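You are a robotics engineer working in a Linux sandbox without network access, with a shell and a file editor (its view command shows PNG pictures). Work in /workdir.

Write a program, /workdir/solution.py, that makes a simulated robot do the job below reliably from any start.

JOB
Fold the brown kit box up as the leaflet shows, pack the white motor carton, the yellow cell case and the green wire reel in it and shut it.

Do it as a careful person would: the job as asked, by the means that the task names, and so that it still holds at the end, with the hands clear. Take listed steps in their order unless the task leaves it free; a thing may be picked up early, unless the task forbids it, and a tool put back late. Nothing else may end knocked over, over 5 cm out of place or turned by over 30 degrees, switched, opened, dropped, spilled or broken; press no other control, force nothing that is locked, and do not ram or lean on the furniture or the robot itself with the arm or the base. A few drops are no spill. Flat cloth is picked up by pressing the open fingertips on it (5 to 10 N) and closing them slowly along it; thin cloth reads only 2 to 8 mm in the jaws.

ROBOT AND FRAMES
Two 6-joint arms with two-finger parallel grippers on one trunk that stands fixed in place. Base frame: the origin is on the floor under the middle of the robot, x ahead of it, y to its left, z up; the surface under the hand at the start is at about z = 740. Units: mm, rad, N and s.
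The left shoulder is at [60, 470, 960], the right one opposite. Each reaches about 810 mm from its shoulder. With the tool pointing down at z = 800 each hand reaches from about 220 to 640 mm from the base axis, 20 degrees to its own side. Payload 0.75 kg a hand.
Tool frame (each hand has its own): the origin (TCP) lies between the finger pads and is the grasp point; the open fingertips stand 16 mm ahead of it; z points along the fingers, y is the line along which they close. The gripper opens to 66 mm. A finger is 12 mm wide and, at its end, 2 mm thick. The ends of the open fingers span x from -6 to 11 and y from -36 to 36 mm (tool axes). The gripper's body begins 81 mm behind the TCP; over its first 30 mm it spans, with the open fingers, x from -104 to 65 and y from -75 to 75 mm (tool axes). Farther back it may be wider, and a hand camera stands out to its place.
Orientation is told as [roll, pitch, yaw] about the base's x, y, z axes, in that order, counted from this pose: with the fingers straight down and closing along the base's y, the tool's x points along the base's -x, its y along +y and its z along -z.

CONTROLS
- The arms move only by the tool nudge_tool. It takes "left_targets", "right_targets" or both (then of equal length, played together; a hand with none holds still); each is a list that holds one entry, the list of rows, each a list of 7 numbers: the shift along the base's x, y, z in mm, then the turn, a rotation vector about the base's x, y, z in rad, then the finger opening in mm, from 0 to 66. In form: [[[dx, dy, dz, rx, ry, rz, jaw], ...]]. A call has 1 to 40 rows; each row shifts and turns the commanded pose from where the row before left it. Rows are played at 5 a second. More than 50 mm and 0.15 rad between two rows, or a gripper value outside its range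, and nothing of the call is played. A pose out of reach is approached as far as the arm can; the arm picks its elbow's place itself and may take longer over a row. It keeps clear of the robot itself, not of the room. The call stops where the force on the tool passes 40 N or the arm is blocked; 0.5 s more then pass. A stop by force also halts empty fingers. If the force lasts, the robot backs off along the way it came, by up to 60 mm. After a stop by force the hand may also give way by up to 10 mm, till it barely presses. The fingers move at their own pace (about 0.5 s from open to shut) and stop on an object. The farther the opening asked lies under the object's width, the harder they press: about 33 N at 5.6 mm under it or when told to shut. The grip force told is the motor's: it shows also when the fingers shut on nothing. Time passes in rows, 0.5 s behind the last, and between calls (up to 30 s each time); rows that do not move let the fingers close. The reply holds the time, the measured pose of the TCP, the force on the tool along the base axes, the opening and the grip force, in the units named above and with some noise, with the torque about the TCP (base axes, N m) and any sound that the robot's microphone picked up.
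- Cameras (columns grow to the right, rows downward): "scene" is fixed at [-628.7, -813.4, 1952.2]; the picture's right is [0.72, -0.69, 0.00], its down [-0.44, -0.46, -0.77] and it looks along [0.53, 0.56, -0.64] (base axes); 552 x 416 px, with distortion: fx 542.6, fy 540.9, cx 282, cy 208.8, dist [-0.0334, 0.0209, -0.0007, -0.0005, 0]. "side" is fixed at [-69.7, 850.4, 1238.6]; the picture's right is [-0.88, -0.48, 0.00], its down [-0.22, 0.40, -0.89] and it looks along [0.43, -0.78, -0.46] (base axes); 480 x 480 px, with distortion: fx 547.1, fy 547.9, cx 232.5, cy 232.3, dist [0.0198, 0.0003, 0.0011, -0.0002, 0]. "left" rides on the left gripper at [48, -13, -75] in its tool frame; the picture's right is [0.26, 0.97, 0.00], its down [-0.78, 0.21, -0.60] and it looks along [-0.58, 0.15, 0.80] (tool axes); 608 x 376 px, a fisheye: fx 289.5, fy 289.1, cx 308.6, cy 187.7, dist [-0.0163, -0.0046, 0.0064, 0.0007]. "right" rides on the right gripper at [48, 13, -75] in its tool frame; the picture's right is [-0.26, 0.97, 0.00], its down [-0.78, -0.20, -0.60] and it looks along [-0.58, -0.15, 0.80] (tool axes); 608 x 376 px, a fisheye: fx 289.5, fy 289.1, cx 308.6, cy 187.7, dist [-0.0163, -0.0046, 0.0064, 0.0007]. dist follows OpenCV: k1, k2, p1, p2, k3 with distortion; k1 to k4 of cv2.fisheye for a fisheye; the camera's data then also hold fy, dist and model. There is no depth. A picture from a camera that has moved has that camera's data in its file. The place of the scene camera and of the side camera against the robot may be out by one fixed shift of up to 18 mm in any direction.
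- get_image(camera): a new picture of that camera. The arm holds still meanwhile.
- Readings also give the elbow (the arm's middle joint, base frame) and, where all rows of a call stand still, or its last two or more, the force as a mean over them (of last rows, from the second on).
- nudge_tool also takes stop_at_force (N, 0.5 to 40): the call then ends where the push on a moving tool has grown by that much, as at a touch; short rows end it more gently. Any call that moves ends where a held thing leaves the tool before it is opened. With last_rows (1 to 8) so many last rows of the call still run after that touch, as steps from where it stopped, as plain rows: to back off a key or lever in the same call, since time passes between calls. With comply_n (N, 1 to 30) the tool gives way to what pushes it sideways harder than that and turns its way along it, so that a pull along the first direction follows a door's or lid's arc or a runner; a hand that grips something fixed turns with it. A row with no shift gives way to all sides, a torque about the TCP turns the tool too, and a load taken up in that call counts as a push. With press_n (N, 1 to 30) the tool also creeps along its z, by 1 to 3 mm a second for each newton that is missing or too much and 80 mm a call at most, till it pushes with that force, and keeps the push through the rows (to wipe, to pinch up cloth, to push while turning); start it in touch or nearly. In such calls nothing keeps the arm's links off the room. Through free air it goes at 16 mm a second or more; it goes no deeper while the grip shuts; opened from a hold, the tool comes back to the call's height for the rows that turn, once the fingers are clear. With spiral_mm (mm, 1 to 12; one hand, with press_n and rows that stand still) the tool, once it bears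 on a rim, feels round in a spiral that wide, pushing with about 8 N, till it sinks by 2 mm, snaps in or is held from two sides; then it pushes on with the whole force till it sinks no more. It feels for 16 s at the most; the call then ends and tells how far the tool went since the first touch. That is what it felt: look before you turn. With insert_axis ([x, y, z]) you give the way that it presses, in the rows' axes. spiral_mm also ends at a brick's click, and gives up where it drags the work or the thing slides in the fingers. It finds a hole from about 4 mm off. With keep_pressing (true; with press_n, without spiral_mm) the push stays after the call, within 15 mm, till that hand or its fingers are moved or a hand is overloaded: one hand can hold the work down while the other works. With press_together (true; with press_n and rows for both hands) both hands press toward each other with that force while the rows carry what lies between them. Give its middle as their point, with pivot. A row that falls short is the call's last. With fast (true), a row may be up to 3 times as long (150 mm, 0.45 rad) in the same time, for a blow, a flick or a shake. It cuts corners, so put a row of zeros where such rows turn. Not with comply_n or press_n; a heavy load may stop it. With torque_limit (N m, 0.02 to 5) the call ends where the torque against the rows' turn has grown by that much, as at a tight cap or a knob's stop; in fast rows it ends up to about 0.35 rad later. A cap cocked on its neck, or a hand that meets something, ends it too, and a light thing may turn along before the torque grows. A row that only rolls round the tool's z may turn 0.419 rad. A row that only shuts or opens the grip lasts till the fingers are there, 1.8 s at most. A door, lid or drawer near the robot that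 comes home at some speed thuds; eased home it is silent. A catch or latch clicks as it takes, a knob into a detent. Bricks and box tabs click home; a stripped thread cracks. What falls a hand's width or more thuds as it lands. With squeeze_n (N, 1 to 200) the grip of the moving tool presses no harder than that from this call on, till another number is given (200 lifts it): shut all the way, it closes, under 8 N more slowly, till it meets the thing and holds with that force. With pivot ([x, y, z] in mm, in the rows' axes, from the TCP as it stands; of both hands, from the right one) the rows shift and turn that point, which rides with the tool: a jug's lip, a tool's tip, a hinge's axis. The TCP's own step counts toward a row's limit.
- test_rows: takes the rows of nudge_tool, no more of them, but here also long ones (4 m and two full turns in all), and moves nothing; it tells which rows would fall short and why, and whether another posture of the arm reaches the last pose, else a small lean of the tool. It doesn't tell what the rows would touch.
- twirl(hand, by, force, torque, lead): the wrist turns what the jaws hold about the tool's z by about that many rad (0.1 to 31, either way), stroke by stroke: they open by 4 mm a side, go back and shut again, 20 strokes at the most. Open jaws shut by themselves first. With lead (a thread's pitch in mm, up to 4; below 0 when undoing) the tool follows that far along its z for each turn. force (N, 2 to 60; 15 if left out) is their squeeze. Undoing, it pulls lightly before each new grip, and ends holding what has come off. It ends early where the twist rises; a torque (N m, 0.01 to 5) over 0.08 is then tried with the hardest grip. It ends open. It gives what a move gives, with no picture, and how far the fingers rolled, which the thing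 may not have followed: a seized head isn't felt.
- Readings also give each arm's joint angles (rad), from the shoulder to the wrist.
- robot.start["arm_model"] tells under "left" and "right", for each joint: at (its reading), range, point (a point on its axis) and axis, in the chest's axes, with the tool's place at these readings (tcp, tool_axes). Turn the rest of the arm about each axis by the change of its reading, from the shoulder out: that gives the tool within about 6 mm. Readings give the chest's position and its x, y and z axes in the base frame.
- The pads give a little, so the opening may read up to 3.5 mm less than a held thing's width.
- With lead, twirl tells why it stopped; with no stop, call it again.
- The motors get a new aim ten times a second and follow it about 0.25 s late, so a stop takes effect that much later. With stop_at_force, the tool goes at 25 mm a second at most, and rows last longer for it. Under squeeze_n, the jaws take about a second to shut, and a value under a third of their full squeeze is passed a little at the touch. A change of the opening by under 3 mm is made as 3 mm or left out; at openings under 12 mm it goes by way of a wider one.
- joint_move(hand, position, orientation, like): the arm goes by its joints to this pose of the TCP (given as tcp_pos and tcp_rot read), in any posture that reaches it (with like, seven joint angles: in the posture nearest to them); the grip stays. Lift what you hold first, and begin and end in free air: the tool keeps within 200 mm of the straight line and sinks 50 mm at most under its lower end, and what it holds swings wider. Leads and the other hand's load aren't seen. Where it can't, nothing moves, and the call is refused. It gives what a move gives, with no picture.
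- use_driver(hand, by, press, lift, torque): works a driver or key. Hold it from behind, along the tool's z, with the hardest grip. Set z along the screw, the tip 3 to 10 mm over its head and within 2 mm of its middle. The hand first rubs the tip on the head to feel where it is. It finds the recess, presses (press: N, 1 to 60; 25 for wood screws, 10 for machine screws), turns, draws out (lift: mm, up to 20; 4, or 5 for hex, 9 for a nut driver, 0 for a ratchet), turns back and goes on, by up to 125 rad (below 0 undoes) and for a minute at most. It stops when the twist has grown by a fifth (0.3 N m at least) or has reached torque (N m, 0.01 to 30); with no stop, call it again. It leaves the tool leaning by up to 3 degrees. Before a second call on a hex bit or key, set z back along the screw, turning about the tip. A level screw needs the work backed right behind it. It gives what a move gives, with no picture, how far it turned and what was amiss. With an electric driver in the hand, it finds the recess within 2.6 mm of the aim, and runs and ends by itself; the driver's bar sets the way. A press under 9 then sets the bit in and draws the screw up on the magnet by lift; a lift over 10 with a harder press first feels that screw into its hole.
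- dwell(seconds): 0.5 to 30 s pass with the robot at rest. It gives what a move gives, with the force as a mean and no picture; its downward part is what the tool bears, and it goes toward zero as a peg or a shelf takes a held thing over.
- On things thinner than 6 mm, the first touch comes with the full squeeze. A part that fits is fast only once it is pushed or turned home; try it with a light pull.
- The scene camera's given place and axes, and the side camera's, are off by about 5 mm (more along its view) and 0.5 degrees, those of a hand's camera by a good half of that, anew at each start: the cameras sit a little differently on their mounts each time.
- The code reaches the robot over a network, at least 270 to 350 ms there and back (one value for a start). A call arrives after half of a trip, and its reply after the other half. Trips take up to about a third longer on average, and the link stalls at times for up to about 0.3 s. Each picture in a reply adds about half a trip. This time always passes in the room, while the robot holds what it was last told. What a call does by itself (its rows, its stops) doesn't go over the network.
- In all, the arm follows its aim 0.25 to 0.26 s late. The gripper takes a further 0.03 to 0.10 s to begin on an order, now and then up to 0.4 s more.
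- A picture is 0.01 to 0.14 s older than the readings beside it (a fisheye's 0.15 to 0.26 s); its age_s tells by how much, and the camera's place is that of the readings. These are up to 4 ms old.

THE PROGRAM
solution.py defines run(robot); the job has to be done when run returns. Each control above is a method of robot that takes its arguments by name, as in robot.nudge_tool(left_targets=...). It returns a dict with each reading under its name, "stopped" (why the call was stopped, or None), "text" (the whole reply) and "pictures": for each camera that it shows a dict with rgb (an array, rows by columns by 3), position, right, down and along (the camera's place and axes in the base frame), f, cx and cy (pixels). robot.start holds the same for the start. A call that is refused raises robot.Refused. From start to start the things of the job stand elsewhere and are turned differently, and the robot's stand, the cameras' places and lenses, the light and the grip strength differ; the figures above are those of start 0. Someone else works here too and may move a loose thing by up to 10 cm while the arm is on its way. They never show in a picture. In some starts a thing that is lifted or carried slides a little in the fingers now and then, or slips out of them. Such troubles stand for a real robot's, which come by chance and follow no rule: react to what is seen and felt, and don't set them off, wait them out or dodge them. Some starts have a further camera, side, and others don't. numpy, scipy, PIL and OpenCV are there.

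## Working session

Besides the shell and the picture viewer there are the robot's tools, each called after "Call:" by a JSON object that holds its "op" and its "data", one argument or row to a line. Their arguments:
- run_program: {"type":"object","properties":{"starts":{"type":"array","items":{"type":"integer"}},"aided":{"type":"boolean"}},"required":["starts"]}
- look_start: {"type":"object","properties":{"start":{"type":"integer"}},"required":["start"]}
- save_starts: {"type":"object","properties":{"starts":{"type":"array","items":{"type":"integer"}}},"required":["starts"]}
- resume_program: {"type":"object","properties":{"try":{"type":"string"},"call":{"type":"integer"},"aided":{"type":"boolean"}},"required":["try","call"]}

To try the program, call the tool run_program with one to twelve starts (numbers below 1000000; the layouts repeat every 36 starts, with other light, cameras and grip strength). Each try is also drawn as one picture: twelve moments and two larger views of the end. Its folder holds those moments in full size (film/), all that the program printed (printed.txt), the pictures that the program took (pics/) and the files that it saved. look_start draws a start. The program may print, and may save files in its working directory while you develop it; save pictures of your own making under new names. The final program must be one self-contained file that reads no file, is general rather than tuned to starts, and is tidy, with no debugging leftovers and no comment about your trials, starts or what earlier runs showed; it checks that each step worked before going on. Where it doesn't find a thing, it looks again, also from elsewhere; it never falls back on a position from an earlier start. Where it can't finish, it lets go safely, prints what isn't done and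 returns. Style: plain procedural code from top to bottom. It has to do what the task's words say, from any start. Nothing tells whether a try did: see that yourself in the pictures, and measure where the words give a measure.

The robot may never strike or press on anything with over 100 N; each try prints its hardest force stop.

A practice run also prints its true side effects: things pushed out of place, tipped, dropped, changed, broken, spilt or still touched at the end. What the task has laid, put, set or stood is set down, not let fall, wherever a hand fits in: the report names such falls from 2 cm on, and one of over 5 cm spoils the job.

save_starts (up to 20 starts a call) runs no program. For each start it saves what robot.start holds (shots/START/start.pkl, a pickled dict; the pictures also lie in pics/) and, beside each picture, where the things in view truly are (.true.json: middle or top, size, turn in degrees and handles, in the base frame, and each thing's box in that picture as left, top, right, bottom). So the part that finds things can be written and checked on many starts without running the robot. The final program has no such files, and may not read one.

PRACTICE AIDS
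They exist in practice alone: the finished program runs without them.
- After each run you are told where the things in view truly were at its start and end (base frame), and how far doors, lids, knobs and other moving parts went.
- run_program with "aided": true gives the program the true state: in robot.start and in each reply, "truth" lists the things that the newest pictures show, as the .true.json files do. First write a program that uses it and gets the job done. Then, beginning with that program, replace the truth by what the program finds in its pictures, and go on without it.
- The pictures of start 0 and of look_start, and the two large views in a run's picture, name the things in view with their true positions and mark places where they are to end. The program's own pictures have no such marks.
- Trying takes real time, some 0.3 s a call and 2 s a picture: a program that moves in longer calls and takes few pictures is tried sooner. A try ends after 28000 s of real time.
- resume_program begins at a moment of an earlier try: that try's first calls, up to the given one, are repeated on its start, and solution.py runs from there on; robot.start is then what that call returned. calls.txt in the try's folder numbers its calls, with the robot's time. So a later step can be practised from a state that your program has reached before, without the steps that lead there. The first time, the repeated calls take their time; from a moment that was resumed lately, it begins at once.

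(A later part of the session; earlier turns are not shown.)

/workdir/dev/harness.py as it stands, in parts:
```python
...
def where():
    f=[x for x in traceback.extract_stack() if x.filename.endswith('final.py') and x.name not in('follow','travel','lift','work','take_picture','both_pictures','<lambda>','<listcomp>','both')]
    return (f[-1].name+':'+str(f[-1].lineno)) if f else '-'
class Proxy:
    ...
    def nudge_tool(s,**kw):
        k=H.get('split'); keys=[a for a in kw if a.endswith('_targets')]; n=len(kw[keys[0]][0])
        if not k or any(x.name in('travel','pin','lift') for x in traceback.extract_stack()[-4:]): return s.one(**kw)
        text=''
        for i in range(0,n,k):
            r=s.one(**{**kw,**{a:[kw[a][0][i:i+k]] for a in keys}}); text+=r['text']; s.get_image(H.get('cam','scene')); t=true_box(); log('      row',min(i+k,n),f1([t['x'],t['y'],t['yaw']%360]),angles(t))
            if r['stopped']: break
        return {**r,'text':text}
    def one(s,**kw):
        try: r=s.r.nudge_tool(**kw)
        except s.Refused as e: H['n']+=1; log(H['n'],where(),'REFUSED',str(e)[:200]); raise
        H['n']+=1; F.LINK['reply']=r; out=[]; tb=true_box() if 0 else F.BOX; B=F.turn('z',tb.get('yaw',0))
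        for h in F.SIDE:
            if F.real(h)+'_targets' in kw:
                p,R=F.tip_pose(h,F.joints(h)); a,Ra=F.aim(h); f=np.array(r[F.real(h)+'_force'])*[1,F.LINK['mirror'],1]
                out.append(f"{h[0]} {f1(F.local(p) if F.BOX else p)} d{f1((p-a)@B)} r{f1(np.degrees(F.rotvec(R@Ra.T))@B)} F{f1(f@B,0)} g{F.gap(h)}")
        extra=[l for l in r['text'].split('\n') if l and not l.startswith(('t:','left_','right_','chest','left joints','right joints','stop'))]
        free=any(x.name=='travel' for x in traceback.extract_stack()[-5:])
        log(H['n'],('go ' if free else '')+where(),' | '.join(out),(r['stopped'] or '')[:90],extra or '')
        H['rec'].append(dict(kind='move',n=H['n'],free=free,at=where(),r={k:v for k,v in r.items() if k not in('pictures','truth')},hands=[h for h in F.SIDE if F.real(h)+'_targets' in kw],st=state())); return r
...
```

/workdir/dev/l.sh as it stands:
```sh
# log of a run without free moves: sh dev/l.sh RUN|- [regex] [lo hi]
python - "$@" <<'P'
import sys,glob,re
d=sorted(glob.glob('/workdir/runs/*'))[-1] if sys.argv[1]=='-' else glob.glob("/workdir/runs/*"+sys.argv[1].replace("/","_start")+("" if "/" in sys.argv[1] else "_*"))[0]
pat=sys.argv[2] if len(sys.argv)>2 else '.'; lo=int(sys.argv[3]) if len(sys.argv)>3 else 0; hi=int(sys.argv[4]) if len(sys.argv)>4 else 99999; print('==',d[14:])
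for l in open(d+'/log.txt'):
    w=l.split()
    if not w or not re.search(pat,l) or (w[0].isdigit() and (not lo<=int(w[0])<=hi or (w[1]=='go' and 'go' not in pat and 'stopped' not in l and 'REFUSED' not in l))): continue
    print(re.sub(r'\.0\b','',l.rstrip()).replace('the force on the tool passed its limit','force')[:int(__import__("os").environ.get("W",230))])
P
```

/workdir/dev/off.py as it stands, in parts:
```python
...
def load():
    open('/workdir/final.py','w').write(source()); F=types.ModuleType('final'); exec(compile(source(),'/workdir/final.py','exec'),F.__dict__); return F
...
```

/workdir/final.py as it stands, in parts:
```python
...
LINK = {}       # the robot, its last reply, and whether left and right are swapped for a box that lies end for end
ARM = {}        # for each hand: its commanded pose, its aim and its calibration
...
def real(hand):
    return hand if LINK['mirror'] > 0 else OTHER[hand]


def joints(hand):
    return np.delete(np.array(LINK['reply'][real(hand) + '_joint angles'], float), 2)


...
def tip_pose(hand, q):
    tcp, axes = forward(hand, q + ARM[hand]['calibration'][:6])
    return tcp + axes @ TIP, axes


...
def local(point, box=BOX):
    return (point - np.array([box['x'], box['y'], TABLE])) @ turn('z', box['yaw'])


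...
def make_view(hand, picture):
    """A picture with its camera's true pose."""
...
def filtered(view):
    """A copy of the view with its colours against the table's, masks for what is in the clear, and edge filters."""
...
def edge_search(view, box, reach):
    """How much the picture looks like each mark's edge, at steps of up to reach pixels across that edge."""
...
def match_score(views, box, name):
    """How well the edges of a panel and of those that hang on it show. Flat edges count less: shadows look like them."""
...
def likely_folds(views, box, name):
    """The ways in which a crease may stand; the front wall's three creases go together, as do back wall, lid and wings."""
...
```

```bash
cd /workdir; W=200 sh dev/l.sh 112/1 "roll_front|press_tabs|pinch_wall|LOOK \('front'" | head -36; head -5 runs/112_start1/printed.txt | cut -c1-150
```

```text
== 112_start1
398 LOOK ('front',) [437.1 47.8 178.9] err [1.2 -6.4 -0.7] front=59/89 top=33/92 inner=73/87 side+=91/92 fear+=90/90 bear+=90/88 side-=92/92? fear-=91/90 bear-=88/88?
478 LOOK ('front',) [434.8 46.7 176.2] err [1 -6.2 -0.8] front=56/89 top=35/90 inner=74/89 side+=91/92 fear+=90/90 bear+=90/87 side-=92/92? fear-=91/90 bear-=88/88?
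592 LOOK ('front',) [427.7 44.7 179.1] err [1 -6.3 -0.7] front=58/90 top=30/93 inner=78/86 side+=91/91 fear+=90/90 bear+=90/87 side-=92/92? fear-=91/90 bear-=88/88?
678 LOOK ('front',) [427.7 47.7 177.8] err [1.3 -6.2 -0.8] front=41/89 top=37/93 inner=85/86 side+=91/92 fear+=90/90 bear+=90/87 side-=92/92? fear-=91/90 bear-=88/88?
782 LOOK ('front',) [433.2 50.4 178.9] err [1.4 -5.8 -0.8] front=11/89 top=14/92 inner=46/87 side+=91/92 fear+=90/90 bear+=90/87 side-=92/92? fear-=91/90 bear-=88/88?
838 LOOK ('front',) [434.3 48.6 180.2] err [1.3 -6.7 -0.9] front=60/90 top=29/95 inner=78/86 side+=91/92 fear+=90/90 bear+=90/87 side-=92/92? fear-=91/90 bear-=88/88?
pressing the tabs home: stopped in row 3 (right hand): the force on the tool passed its limit at 40 N (the readings are from after the stop); the comm
pressing the tabs home: stopped in row 2 (right hand): the force on the tool passed its limit at 42 N (the readings are from after the stop); the comm
pressing the tabs home: stopped in row 3 (right hand): the force on the tool passed its limit at 40 N (the readings are from after the stop); the comm
pressing the tabs home: stopped in row 3 (right hand): the force on the tool passed its limit at 40 N (the readings are from after the stop); the comm
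pressing the tabs home: the robot has eased off
```

```bash
cd /workdir; pkill -f "free -m" ; sed -i "s/x.name not in('follow','travel','lift','work','take_picture'/x.name not in('call','follow','travel','lift','work','take_picture'/; s/traceback.extract_stack()\[-5:\])/traceback.extract_stack()[-6:])/; s/traceback.extract_stack()\[-4:\])/traceback.extract_stack()[-5:])/" dev/harness.py; W=190 sh dev/l.sh 112/0 "." 346 418 | sed 's/call:[0-9]* //' | cut -c1-175; grep -n -i "heard\|click" runs/112_start*/log.txt | cut -c1-30,150-260 | head -20
```

```text
== 112_start0
test says every row is in reach
    left [9.2 8.1 -8.3 -62.6 -3 -16.4] [5.7 -2 -4.2] [2.9 -3.3 -12.5]
    right [-3.5 -0.9 -4.1 58.8 -55.2 -14.3] [3.5 3 0.8] [-1.6 -3.1 -1.7]
    left [8.8 8.1 -8.5 -62.7 -2.9 -17] [5.7 -2 -4.2] [2.9 -3.4 -12.5]
    right [-3.4 -0.9 -4 58.9 -56 -13.9] [3.4 3 0.9] [-1.9 -2.7 -1.9]
346 r [-0.7 26.4 77.8] d[-0.5 0.8 -0.2] r[-0.1 -0.2 -0.2] F[2 2 -5] g0
348 l [-44.8 -88.2 18.8] d[0.2 -0.1 -0.2] r[-0.1 0 -0.3] F[4 -1 9] g8.7
352 l [-44.5 -88.5 18.8] d[0.5 -0.4 -0.2] r[-0.1 -0.1 -0.3] F[2 -2 7] g8.7 | r [65.1 -87.8 53.9] d[0.3 0.3 -0.2] r[-0.1 -0.3 -0.3] F[0 3 18] g0
354 l [-43.5 -89.3 12.4] d[1.5 -1.2 -4.6] r[-0.4 -0.4 -0.1] F[4 -1 8] g9 | r [64.3 -87.7 52.8] d[-0.5 0.4 -0.2] r[-0.3 -0.5 -0.6] F[2 10 27] g0
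356 l [-43.4 -89.3 11.6] d[1.6 -1.2 -5.4] r[-0.5 -0.5 -0.1] F[3 -0 8] g9 | r [65.1 -87.4 52.8] d[0.2 0.7 -0.3] r[-0.1 -0.8 -0.7] F[3 13 31] g0
358 l [-43.1 -89.6 9.5] d[1.9 -1.5 -7.5] r[-0.5 -0.5 -0] F[1 1 4] g9 | r [64.2 -86.3 51.3] d[-0.6 1.8 -1.8] r[-0 -0.9 -0.8] F[1 6 32] g0
360 l [-43 -89.7 8.9] d[2 -1.6 -8.1] r[-0.6 -0.6 -0] F[0 1 6] g9 | r [65.2 -85.9 50.6] d[0.4 2.2 -2.4] r[0.1 -1.2 -0.8] F[1 7 36] g0
362 l [-46.1 -86.4 20.7] d[-1.1 1.7 3.7] r[0.3 0.3 -0.2] F[-5 5 -4] g15.2
364 l [-47.4 -86.8 22.9] d[-2.4 1.3 3.9] r[0.4 0.6 -0.3] F[-4 4 -4] g15.2 | r [64.8 -88.2 79.5] d[-0 -0.1 0.4] r[-0.2 0.2 -0.1] F[1 1 -4] g0
368 l [-46.4 -88.3 23.3] d[-1.4 -0.2 4.3] r[0.2 0.1 -0.3] F[-3 2 12] g8.7 | r [66.2 -90.3 49.9] d[1.4 1.3 -4.2] r[0.1 -0.6 -0.5] F[2 7 15] g0
370 l [-47 -88.3 23.1] d[-2 -0.2 6.1] r[0.2 0.3 -0.2] F[-1 1 21] g8.7 | r [65.5 -90.7 51.1] d[0.7 0.9 -2] r[-0.2 -0.7 -0.5] F[-2 -4 28] g0
372 l [-46.8 -88.4 22.6] d[-1.8 -0.3 5.6] r[0.2 0.3 -0.2] F[-1 1 18] g8.7 | r [65.6 -89.9 50.7] d[0.8 1.7 -2.4] r[-0 -0.8 -0.6] F[0 6 30] g0
374 l [-46.3 -87.4 22.6] d[-1.3 0.7 5.6] r[0.3 0.3 -0.3] F[-2 1 19] g8.7 | r [65.7 -89.6 50.5] d[0.9 1.9 -2.6] r[0.2 -1 -0.7] F[5 13 33] g0
376 l [-47 -88.3 22.6] d[-2 -0.2 5.6] r[0.3 0.3 -0.2] F[-1 0 17] g8.7 | r [66 -89.7 50.4] d[1.1 1.9 -2.6] r[0.2 -1 -0.7] F[1 5 38] g0
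378 l [-46.8 -87.9 22.1] d[-1.8 0.2 5.1] r[0.4 0.4 -0] F[3 -1 1] g11.8 stopped in row 2 (right hand): force at 42 N (the reading
380 l [-45 -88.6 18.5] d[0 -0.5 -0.5] r[-0.3 -0.1 0.1] F[7 -5 2] g14.6 | r [65.8 -90.7 78.3] d[0.9 0.9 -0.8] r[0.1 0 -0.3] F[-4 -9 -5] g0.3
384 l [-45.5 -88.1 18] d[-0.5 0 -1] r[-0.2 0 0] F[-1 -2 5] g9.3 | r [66.5 -92.9 50.7] d[1.7 2 -3.5] r[0.7 -0.7 0.1] F[7 17 21] g0
386 l [-45.7 -88.4 15.7] d[-0.7 -0.3 -1.3] r[-0.1 0.2 0] F[-3 2 8] g9.3 | r [66.4 -93.3 51.8] d[1.5 1.5 -1.4] r[0.6 -0.9 -0.3] F[6 14 30] g0
388 l [-45.4 -88.7 14.6] d[-0.4 -0.6 -2.4] r[-0.2 0.2 0] F[-2 1 8] g9.3 | r [66.5 -93 50.4] d[1.7 1.8 -2.7] r[0.7 -1 -0.3] F[7 18 34] g0
390 l [-45.1 -88.4 14.6] d[-0.1 -0.3 -2.4] r[-0.1 0.1 0] F[2 -1 2] g9.3 | r [67.8 -94.6 50.3] d[3 0.2 -2.8] r[0.6 -1 0] F[1 1 4] g0 stopped in row 3 (right hand): force at 40 
392 l [-45.5 -88.1 19.9] d[-0.5 0 0.9] r[-0 0.2 0] F[-7 5 -4] g15.2 | r [64.2 -94.1 80.2] d[-0.6 0.7 1] r[-0.2 0.1 -0.1] F[-0 -2 -5] g0.3
396 l [-44.7 -88.3 19.3] d[0.3 -0.2 0.3] r[-0.1 -0.1 -0.1] F[6 -7 8] g8.7 | r [63.9 -82 49.9] d[-0.9 2.9 -4.1] r[0.4 -0.8 -0.9] F[-2 -2 16] g1.6
398 l [-44.7 -87.6 19.3] d[0.3 0.5 2.3] r[0 -0.1 -0.5] F[-0 0 17] g8.7 | r [63.5 -81.3 49.3] d[-1.3 3.6 -3.8] r[0.4 -0.9 -1.2] F[0 3 26] g1.9
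400 l [-45.3 -87.8 19.3] d[-0.3 0.3 2.3] r[0.1 0 -0.5] F[-0 -0 20] g8.7 | r [64 -81.3 49] d[-0.8 3.6 -4.1] r[0.3 -1.2 -1.4] F[4 11 31] g2.8
402 l [-45.3 -87.8 19.3] d[-0.3 0.3 2.3] r[0.1 0 -0.5] F[-1 -0 18] g8.7 | r [63.3 -80.4 48.7] d[-1.5 4.5 -4.4] r[0.4 -1.3 -1.5] F[1 6 36] g3.1
404 l [-45.1 -87.5 19.3] d[-0.1 0.6 2.3] r[0.2 -0 -0.5] F[4 -3 3] g8.7 | r [64.9 -81.7 48.1] d[0.1 3.2 -5] r[0.3 -1.6 -1.4] F[4 7 4] g3.7 stopped in row 3 (right hand): force 
406 l [-44.4 -89 15.1] d[0.6 -0.9 -3.9] r[-0.3 -0.2 0] F[5 -3 2] g14.6 | r [64.5 -84.6 80.7] d[-0.3 0.3 1.6] r[-0.2 0.5 -0.2] F[-1 -1 -5] g0
408 l [-45.3 -87.7 88.9] d[-0.3 0.4 3.9] r[0.1 0.2 0.1] F[2 -1 -4] g49.6
410 r [67.4 -85.1 136.3] d[2.6 -0.2 -2.8] r[0.2 -0.4 0.3] F[0 1 -5] g0
418 LOOK ('front',) [427.9 36.8 179.2] err [7.8 6.9 0.4] front=59/89 top=37/93 inner=71/86 side+=93/91 fear+=91/90 bear+=89/88 side-=92/92? fear-=90/90 bear-=88/88
wall 792 t 1304.1
runs/112_start2/log.txt:154:330.2 -1.2 -0.8] F[1 6 34] g0.0  ['heard: click, click']
runs/112_start29/log.txt:202:48] r[0.1 -1.1 -0.8] F[5 14 33] g0.0  ['heard: click, click']
runs/112_start31/log.txt:178:3 r[0.3 -1.0 -0.8] F[2 9 32] g0.0  ['heard: click, click']
runs/112_start32/log.txt:162:3r[0.2 -0.6 -0.6] F[-2 -2 33] g0.0  ['heard: click, click']
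runs/112_start35/log.txt:189:4 r[0.2 -0.8 -0.6] F[-4 -6 33] g0.0  ['heard: click, click']
runs/112_start4/log.txt:159:34] r[0.6 -1.1 -0.9] F[-3 -4 32] g0.0  ['heard: click, click']
runs/112_start5/log.txt:187:39[0.1 -1.0 -0.7] F[-1 0 33] g0.0  ['heard: click, click']
```

```bash
cd /workdir; sed -n 355,362p runs/112_start0/calls.txt | cut -c1-160; grep -c -i click runs/111_start28/log.txt; for s in 111_start28 112_start2 112_start32 112_start1; do echo $s; python - $s <<'P'
import sys,re
L=open(f'/workdir/runs/{sys.argv[1]}/log.txt').read().split('\n')
i=[k for k,l in enumerate(L) if "LOOK ('front',)" in l][0]
j=[k for k,l in enumerate(L[:i]) if 'LOOK' in l][-1]
n=0
for l in L[j:i+1]:
    m=re.search(r'l \[\S+ \S+ (\S+)\].*?F(\[.*?\]) g(\S+) \| r \[(.*?)\] d\[.*?F(\[.*?\]) g(.*)',l)
    if m and n<8: n+=1; print('  ',l.split()[0],*m.groups())
print(L[j][:30],L[i][:140])
P
done
```

```text
355 681.7 s test_rows
356 683.2 s nudge_tool
357 683.6 s test_rows
358 685.0 s nudge_tool
359 685.4 s test_rows
360 686.9 s nudge_tool
361 687.2 s test_rows
362 689.3 s nudge_tool
1
111_start28
   336 20.0 [3 -4 9] 8.5 65.9 -88.0 53.8 [-1 -6 19] 0.0  
   338 17.9 [4 -3 15] 9.0 66.4 -87.6 52.7 [1 4 25] 0.0  
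   340 17.1 [3 -3 14] 8.8 66.9 -87.7 52.1 [4 13 28] 0.0  
   342 15.5 [1 -1 10] 9.0 66.4 -86.8 50.6 [1 5 33] 0.0  ['heard: click, click']
   348 20.6 [-4 3 -5] 15.0 65.9 -88.1 79.3 [0 -0 -5] 0.0  
   354 266.5 [-5 5 0] 66.0 129.4 270.8 264.2 [-5 -5 1] 65.5  
   358 265.5 [6 -2 -4] 66.0 30.5 316.1 266.5 [7 2 -3] 65.5  
305 LOOK ('back ear-',) [429.7 360 LOOK ('front',) [432.0 50.4 183.0] err [-0.3 -7.1 -0.8] front=92/89 top=88/90 inner=92/89 side+=92/91 fear+=91/90 bear+=89/88 side-=92/9
112_start2
   325 21.9 [2 -1 10] 8.6 65.4 -86.1 54.0 [3 10 18] 0.0  
   327 20.8 [4 -3 14] 8.8 65.5 -86.3 52.5 [-2 -3 27] 0.0  
   329 20.0 [4 -2 14] 8.8 65.6 -86.0 52.1 [3 9 30] 0.0  
   331 17.3 [0 1 10] 9.1 66.1 -85.2 49.8 [1 6 34] 0.0  ['heard: click, click']
   337 23.7 [-1 1 -4] 15.1 65.2 -87.5 79.4 [1 -1 -5] 0.0  
   343 264.4 [-5 5 1] 65.8 131.0 277.5 265.3 [-3 -4 -1] 66.0  
   347 266.9 [7 -2 -3] 65.8 29.7 317.6 264.8 [7 2 -3] 66.0  
294 LOOK ('back ear-',) [438.1 349 LOOK ('front',) [440.2 51.4 181.4] err [-0.4 -5.5 -1.0] front=91/89 top=89/93 inner=91/86 side+=91/91 fear+=89/90 bear+=88/88 side-=92/9
112_start32
   332 23.6 [10 -5 7] 21.2 0.2 26.5 1.3 [5 5 20] 0.0  
   342 21.2 [4 -2 9] 8.6 66.3 -87.0 54.1 [0 2 17] 0.0  
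   344 11.7 [1 0 8] 9.1 65.9 -87.0 53.6 [4 11 26] 0.0  
   346 10.6 [1 -1 8] 9.0 65.6 -86.5 52.4 [1 3 31] 0.0  
   348 9.6 [-0 1 6] 9.1 65.7 -86.6 51.3 [-2 -2 33] 0.0  ['heard: click, click']
   354 19.9 [-1 1 -4] 15.1 64.6 -86.9 79.1 [-0 -1 -4] 0.0  
   360 264.2 [-5 5 2] 66.0 126.5 271.5 264.4 [-5 -5 2] 65.7  
   364 263.0 [8 -1 -3] 66.0 26.7 315.6 265.5 [7 0 -3] 65.7  
309 LOOK ('back ear-',) [430.1 366 LOOK ('front',) [435.1 46.3 182.2] err [-0.5 -1.0 -0.1] front=91/89 top=106/93 inner=80/86 side+=93/92 fear+=90/90 bear+=89/88 side-=93/
112_start1
   332 20.0 [7 -7 10] 8.5 64.7 -87.7 53.7 [-3 -4 19] 0.0  
   334 17.0 [7 -6 13] 9.0 65.1 -87.2 53.0 [-2 -4 26] 0.0  
   336 16.2 [3 -2 9] 8.8 64.9 -87.1 52.2 [-3 -4 26] 0.0  
   338 13.5 [3 -2 8] 9.2 64.4 -85.4 50.3 [4 11 30] 0.0  
   340 13.0 [2 -2 8] 9.2 64.4 -85.4 50.3 [-3 -6 36] 0.0  
   344 23.3 [-5 4 -4] 15.3 64.1 -86.0 80.6 [-0 0 -5] 0.0  
   348 23.9 [-5 3 10] 8.7 66.7 -89.0 50.8 [1 3 16] 0.0  
   350 23.9 [-3 2 18] 8.7 66.4 -88.7 50.5 [3 5 26] 0.0  
301 LOOK ('back ear-',) [437.2 398 LOOK ('front',) [437.1 47.8 178.9] err [1.2 -6.4 -0.7] front=59/89 top=33/92 inner=73/87 side+=91/92 fear+=90/90 bear+=90/88 side-=92/92
```

```bash
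cd /workdir; ls -t dev/*.py | head -24 | tr '\n' ' '; grep -l "'look'" dev/*.py; cat dev/off.py; ls runs | cut -d_ -f1 | uniq -c | tail -22 | tr '\n' ' '; df -h /workdir | tail -1
```

```text
dev/harness.py dev/dry.py dev/dry2.py dev/mock.py dev/rf.py dev/wrapper.py dev/e1.py dev/e2.py dev/reach.py dev/fpred.py dev/crop.py dev/sf2.py dev/trim6.py dev/trim5.py dev/trim4.py dev/trim3.py dev/trim2.py dev/trim.py dev/evb.py dev/pins3.py dev/pins2.py dev/fk3.py dev/fk2.py dev/x13.py dev/harness.py
dev/looks.py
dev/sf2.py
dev/trim3.py
"""offline helpers: loads the parts of the final program as module F"""
import sys,types,glob,pickle,os,time; sys.path.insert(0,'/workdir/dev')
import numpy as np, cv2, cam
np.set_printoptions(precision=2,suppress=True,linewidth=170)
def source(): return ''.join(open(f).read() for f in sorted(glob.glob('/workdir/src/p*.py')))
def load():
    open('/workdir/final.py','w').write(source()); F=types.ModuleType('final'); exec(compile(source(),'/workdir/final.py','exec'),F.__dict__); return F
def overlay(F,view,rgb,box,k=2):
    im=cv2.resize(rgb[:,:,::-1],None,fx=k,fy=k,interpolation=cv2.INTER_CUBIC); s=F.edge_search(view,box,1.5)
    for p,m in zip(s['pixels'],s['match'].max(1)): cv2.circle(im,tuple(np.int32(((p+.5)*k-.5)*8)),10,(0,255,0) if m>.6 else (0,0,255),-1,cv2.LINE_AA,3)
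    return im[::-1,::-1].copy()
def sheet(ims,c,path='/workdir/m.png'):
    ims=list(ims)+[0*ims[0]]*(-len(ims)%c); cv2.imwrite(path,np.vstack([np.hstack(ims[i:i+c]) for i in range(0,len(ims),c)]))
      1 090       1 091       1 092       4 093       8 094       8 095       2 096       1 097       1 098      10 099       1 100      10 101       1 102       1 103       1 104       1 105      11 106       1 107       1 108       1 109       1 111      10 112 /dev/vda        252G  9.7G   72G  12% /
```

```bash
cd /workdir; cat dev/looks.py | cut -c1-260; python - <<'P'
import pickle,glob,collections
out=[]
for f in sorted(glob.glob('/workdir/runs/*/rec.pkl')):
    if int(f.split('/')[3][:3])<85: continue
    try: rec=pickle.load(open(f,'rb'))
    except Exception: continue
    for i,x in enumerate(rec):
        if x['kind']=='look' and 'front' in x['changed'] and x['true']:
            pics=[]
            for y in rec[:i][::-1]:
                if y['kind'] in('look','mark'): break
                if y['kind']=='pic': pics.append(y)
            pics=[p for p in pics[::-1] if x['n']-p['n']<=8]
            br=[y for y in rec if y['kind']=='mark' and y['bright']]
            out.append(dict(run=f.split('/')[3],look=x,pics=pics,bright=br[0]['bright'] if br else None))
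pickle.dump(out,open('/workdir/cache/fronts.pkl','wb'))
for o in out: t=o['look']['true']; print(o['run'][:3]+'/'+o['run'][9:],len(o['pics']),[round(t[k]) for k in('front','top','inner')] if t['front']<85 else 'C',end='; ')
P
```

```text
"""offline: the looks of earlier runs. iter_looks(run) yields (look record, views)"""
import off,pickle,glob,sys
import numpy as np, cv2
F=off.load()
def iter_looks(run,only=None):
    rec=pickle.load(open(glob.glob(f'/workdir/runs/{run}/rec.pkl')[0],'rb')); m=None; V=[]
    marks=[x for x in rec if x['kind']=='mark']; resumed=rec[0]['kind']=='mark'
    for i,x in enumerate(rec):
        if x['kind']=='pic' and x['cam']!='scene':
            st=x['st']
            if st['mirror']!=m:
                m=F.LINK['mirror']=st['mirror']; br={h:(marks[0]['bright'][h] if resumed else -9) for h in F.SIDE}; tb={}
            h=F.real(x['cam'])
            if np.ndim(br[h]) and x['n']>60 and only and not any(y['kind']=='look' and y['n'] in only and 0<=y['n']-x['n']<=2 for y in rec[i:i+4]): continue
            for g in F.SIDE: F.ARM[g]=dict(st['ARM'][g],brightest=br[g]); F.ARM[g].update(tb.get(g,{}))
            p=dict(x['pic']); p['rgb']=cv2.imdecode(p['rgb'],1); v=F.make_view(h,p); br[h]=F.ARM[h]['brightest']; tb[h]={'table':F.ARM[h]['table']}; v.update(n=x['n'],items=x['items'],rgb=p['rgb'],true=x['box']); V=V[-5:]+[v]
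        if x['kind']=='look' and (not only or x['n'] in only):
            x['off']=V[-1].get('off') or [y for y in rec[:i] if 'st' in y][-1]['st'].get('off')
            yield x,[v for v in V if v['n']>=x['n']-(4 if x['changed'] and run>'087' else 1)]
if __name__=='__main__':
    for run in sys.argv[1:]:
        rec=pickle.load(open(glob.glob(f'/workdir/runs/{run}/rec.pkl')[0],'rb'))
        for x in rec:
            if x['kind']=='look':
                a,t=x['after'],x['true']; bad=[f"{n}:{a[n]:.0f}/{t[n]:.0f}({x['before'][n]:.0f})" for n in list(F.PANELS)[1:] if abs(a[n]-t[n])>7 and n in x.get('fresh',[n])]
                print(run,x['n'],x['changed'][:1],f"{a['x']-t['x']:.0f} {a['y']-t['y']:.0f} {F.wrapped(a['yaw']-t['yaw']):.1f}",' '.join(bad))
087/1 4 C; 087/2 4 C; 087/3 4 C; 093/0 4 [52, 31, 78]; 093/0 4 [52, 33, 78]; 093/0 4 C; 093/12 4 C; 093/5 4 [52, 35, 75]; 093/5 4 C; 093/7 4 C; 094/0 4 [52, 36, 78]; 094/0 4 [52, 22, 78]; 094/0 4 [52, 10, 78]; 094/0 4 [52, 11, 78]; 094/0 4 [52, 10, 78]; 094/0 4 [52, 39, 78]; 094/1 4 C; 094/2 4 C; 094/27 4 C; 094/3 4 C; 094/30 4 C; 094/35 4 C; 094/7 4 C; 095/0 4 C; 095/10 4 C; 095/3 4 C; 095/4 4 C; 095/6 4 C; 095/7 4 C; 095/8 4 C; 095/9 4 [51, 13, 80]; 095/9 4 [51, 10, 80]; 095/9 4 [51, 11, 80]; 095/9 4 [52, 17, 80]; 095/9 4 [52, 14, 80]; 095/9 4 [52, 14, 80]; 098/9 4 C; 099/13 4 C; 099/14 4 C; 099/15 4 C; 099/16 4 [52, 40, 76]; 099/16 4 [52, 40, 76]; 099/16 4 C; 099/16 4 C; 099/16 4 C; 099/16 4 C; 099/17 4 C; 099/18 4 C; 099/19 4 [52, 40, 78]; 099/19 4 C; 099/19 4 C; 099/19 4 C; 099/19 4 C; 099/19 4 C; 099/47 4 C; 099/5 4 C; 101/16 4 C; 101/19 4 C; 101/20 4 C; 101/21 4 C; 101/22 4 C; 101/23 4 C; 101/24 4 C; 101/25 4 C; 101/26 4 C; 101/47 4 C; 102/16 4 C; 106/16 4 C; 106/22 4 C; 106/27 4 C; 106/28 4 C; 106/28 4 C; 106/28 4 C;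 106/28 4 C; 106/28 4 C; 106/28 4 C; 106/29 4 C; 106/29 4 C; 106/29 4 C; 106/29 4 C; 106/29 4 C; 106/29 4 C; 106/30 4 C; 106/31 4 C; 106/31 4 C; 106/31 4 C; 106/31 4 C; 106/31 4 C; 106/31 4 C; 106/33 4 C; 106/34 4 C; 106/35 4 C; 106/35 4 C; 111/28 4 C; 112/0 4 C; 112/0 4 C; 112/0 4 C; 112/0 4 C; 112/0 4 C; 112/0 4 C; 112/1 4 C; 112/1 4 C; 112/1 4 C; 112/1 4 C; 112/1 4 C; 112/1 4 C; 112/2 4 C; 112/29 4 C; 112/31 4 C; 112/32 4 C; 112/35 4 C; 112/4 4 C; 112/5 4 C; 
```

```bash
cd /workdir/dev; cat > fr.py <<'P'
import off,pickle,sys
import numpy as np, cv2
F=off.load()
def views_of(o):
    V=[]
    for x in o['pics']:
        st=x['st']; F.LINK['mirror']=st['mirror']
        for g in F.SIDE: F.ARM[g]=dict(st['ARM'][g],brightest=o['bright'][g])
        p=dict(x['pic']); p['rgb']=cv2.imdecode(p['rgb'],1); V.append(F.filtered(F.make_view(F.real(x['cam']),p)))
    return V
def cases():
    for o in pickle.load(open('/workdir/cache/fronts.pkl','rb')):
        if o['bright'] and o['run']>'093': yield o
if __name__=='__main__':
    last=None; k=0
    for o in cases():
        L=o['look']; t=L['true']; k=k+1 if o['run']==last else 0; last=o['run']
        if t['front']>85 and k>1 and o['run']>'100': continue
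        V=views_of(o); box={**L['after'],'front':90}
        G=F.likely_folds(V,box,'front'); S=[F.match_score(V,g,'front') for g in G]; b=int(np.argmax(S[:-1]))
        own=np.isin(F.MARK_PANEL,[1,2,3])
        def share(g):
            ss=[F.edge_search(v,g,1.5) for v in V]; m=np.concatenate([s['match'].max(1)[own[s['keep']]&(s['facing']>.2)] for s in ss]); return (m>0.55).mean(),len(m)
        print(o['run'][:3]+'/'+o['run'][9:].ljust(2),'C' if t['front']>85 else 'O','closed %.0f %.2f open %.0f %.2f'%(S[-1],share(G[-1])[0],S[b],share(G[b])[0]),[round(G[b][n]) for n in('front','top','inner')],flush=True)
P
python fr.py > /tmp/fr.txt; grep " O " /tmp/fr.txt; grep " C " /tmp/fr.txt | awk '{print $4-$7, $0}' | sort -n | awk 'NR<=14||NR%8==0' | cut -d' ' -f2-
```

```text
093/0  O closed 45 0.59 open 59 0.79 [52, 37, 71]
093/0  O closed 60 0.64 open 62 0.78 [53, 38, 71]
093/5  O closed 59 0.69 open 77 0.96 [53, 39, 69]
094/0  O closed 88 0.72 open 81 0.85 [53, 54, 56]
094/0  O closed 82 0.69 open 77 0.82 [51, 45, 53]
094/0  O closed 65 0.70 open 80 0.81 [51, 32, 58]
094/0  O closed 48 0.62 open 85 0.87 [51, 33, 58]
094/0  O closed 57 0.65 open 85 0.88 [50, 35, 56]
094/0  O closed 64 0.65 open 73 0.84 [52, 57, 56]
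095/9  O closed 49 0.62 open 88 0.85 [48, 39, 59]
095/9  O closed 55 0.64 open 84 0.83 [48, 37, 59]
095/9  O closed 38 0.57 open 86 0.87 [47, 38, 58]
095/9  O closed 42 0.58 open 89 0.85 [47, 48, 55]
095/9  O closed 38 0.60 open 90 0.86 [48, 43, 56]
095/9  O closed 39 0.59 open 93 0.86 [48, 42, 56]
099/16 O closed 88 0.81 open 70 0.84 [53, 56, 56]
099/16 O closed 99 0.82 open 70 0.82 [54, 46, 67]
099/19 O closed 97 0.83 open 73 0.93 [51, 59, 57]
099/19 C closed 137 0.95 open 34 0.59 [53, 30, 85]
099/19 C closed 139 0.94 open 33 0.58 [54, 30, 81]
099/19 C closed 140 0.95 open 33 0.61 [53, 38, 77]
099/19 C closed 141 0.95 open 34 0.60 [53, 28, 87]
099/19 C closed 145 0.95 open 34 0.60 [55, 30, 80]
095/0  C closed 161 1.00 open 39 0.52 [28, 62, 67]
106/22 C closed 157 0.96 open 34 0.59 [59, 29, 78]
112/0  C closed 156 0.94 open 32 0.59 [60, 36, 71]
112/0  C closed 157 0.94 open 30 0.57 [60, 33, 73]
093/0  C closed 161 0.98 open 33 0.59 [62, 33, 71]
094/1  C closed 164 0.98 open 35 0.59 [61, 32, 72]
101/23 C closed 157 0.98 open 28 0.56 [60, 30, 73]
095/6  C closed 158 0.99 open 28 0.56 [62, 34, 71]
099/16 C closed 167 0.99 open 37 0.59 [59, 28, 79]
095/4  C closed 165 0.99 open 34 0.59 [61, 34, 72]
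101/22 C closed 165 1.00 open 33 0.59 [59, 29, 78]
099/16 C closed 158 0.96 open 23 0.47 [11, 23, 48]
093/5  C closed 164 0.99 open 26 0.49 [15, 13, 43]
106/28 C closed 173 0.94 open 34 0.50 [55, 35, 75]
099/16 C closed 164 0.98 open 21 0.46 [11, 15, 42]
101/21 C closed 166 0.98 open 21 0.45 [54, 35, 77]
112/29 C closed 185 0.95 open 22 0.45 [54, 35, 76]
```

```bash
cd /workdir/dev; cat > /tmp/c.py <<'E'
import pickle,glob,numpy as np,off
F=off.load()
for f in sorted(glob.glob('/workdir/runs/*/rec.pkl')):
    if int(f.split('/')[3][:3])<101: continue
    try: rec=pickle.load(open(f,'rb'))
    except Exception as e: continue
    out=[]
    for x in rec:
        if x['kind']=='look' and 'front' in x['changed']: break
        if x['kind']!='move': continue
        st=x['st']; b=st['BOX']
        if not b or b['front']!=52: continue
        p=st['ARM']['right']['push'][2]
        if p<-14 and len(x['hands'])==2 or p<-22:
            F.LINK.update(mirror=st['mirror'],reply=x['r']); F.ARM.update(st['ARM'])
            z=F.local(F.tip_pose('right',F.joints('right'))[0],b)[2]
            out.append(f"{-p:.0f}:{z:.1f}"+'*'*('click' in x['r']['text']))
    print(f.split('/')[3].replace('_start','/'),' '.join(out[:8]))
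E
PYTHONPATH=. python /tmp/c.py
```

```text
Traceback (most recent call last):
  File "/tmp/c.py", line 1, in <module>
    import pickle,glob,numpy as np,off
  File "/workdir/dev/off.py", line 3, in <module>
    import numpy as np, cv2, cam
ModuleNotFoundError: No module named 'cv2'
```

```bash
cd /workdir/dev; PYTHONPATH=.:$PYTHONPATH python /tmp/c.py
```

```text
101/16 16:44.2 16:55.5 24:54.0 28:54.4 31:53.6 33:55.0*
101/19 20:2.4 16:54.0 24:51.6* 24:52.4 28:50.1
101/20 16:53.9 24:53.0 28:54.1 31:51.8* 31:50.8 28:51.3
101/21 16:54.3 24:53.7 28:53.7 31:52.0* 31:51.7 28:52.2
101/22 20:2.5 16:53.1 24:50.8 28:51.1 31:49.8* 31:48.4 28:48.6
101/23 16:52.9 24:52.5 28:52.0 31:51.0* 31:50.4 28:50.8
101/24 16:53.9 24:52.5 28:53.4 31:51.2* 31:50.3 28:50.8
101/25 16:54.2 24:53.3 28:52.4 31:50.3* 31:49.5 28:50.4
101/26 20:3.5 16:54.7 24:53.4 28:53.3 31:51.6* 31:52.2 28:51.5
101/47 20:4.2 16:54.3 24:53.2 28:53.4 31:51.9* 31:50.7 28:51.0
102/16 20:3.0 16:54.6 24:43.1 24:35.7 16:54.8 24:54.2 28:53.5 31:51.7*
103/16 
104/21 
105/21 
106/16 20:2.8 16:54.5 24:54.3 28:53.5 31:51.8* 31:50.5 28:50.4
106/22 20:2.2 16:52.2 24:50.3 28:51.3 31:49.2* 31:49.4 28:48.8
106/27 20:2.4 16:53.3 24:52.6 28:51.6 31:50.5* 31:49.8 28:50.2
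106/28 16:53.0 24:52.2 28:51.4 31:50.0 33:49.3 35:54.1 16:50.8 24:50.0
106/29 20:2.8 16:53.3 24:52.2 28:51.9 31:50.7 33:49.7 35:53.3 35:53.0
106/30 16:54.6 24:52.3 28:52.3 31:51.4* 31:50.8 28:51.4
106/31 16:54.1 24:53.3 28:52.0 31:51.1 33:50.6 35:53.2 16:50.6 24:51.7
106/33 20:2.0 16:54.8 24:53.2 28:52.0 31:51.1* 31:50.5 28:50.9
106/34 16:53.3 24:52.7 28:52.6 31:50.5* 31:49.1 28:50.0
106/35 20:0.7 16:52.5 24:51.7 28:50.4 31:49.5 33:48.2 35:52.5 16:49.7
111/28 16:53.8 24:52.7 28:52.1 31:50.6* 31:49.4 28:50.1
112/0 16:53.9 24:52.8 28:52.8 31:51.3 33:50.6 33:51.1 16:49.9 24:51.1
112/1 16:53.7 24:53.0 28:52.2 31:50.3 33:50.3 33:50.3 16:50.8 24:50.5
112/2 16:54.0 24:52.5 28:52.1 31:49.8* 31:50.6 28:49.8
112/29 16:53.0 24:40.1 24:38.9 16:54.1 24:52.7 28:51.9 31:49.3* 31:49.4
112/3 
112/31 20:2.2 16:53.9 24:53.1 28:52.8 31:51.2* 31:51.2 28:50.5
112/32 20:1.3 16:54.1 24:53.6 28:52.4 31:51.3* 31:50.1 28:50.6
112/35 16:51.9 24:51.1 28:51.1 31:49.3* 31:48.1 28:48.5
112/4 20:2.4 16:52.4 24:51.9 28:51.2 31:49.9* 31:48.1 28:48.7
112/5 16:54.6 24:54.2 28:54.5 31:51.4* 31:51.4 28:50.6
```

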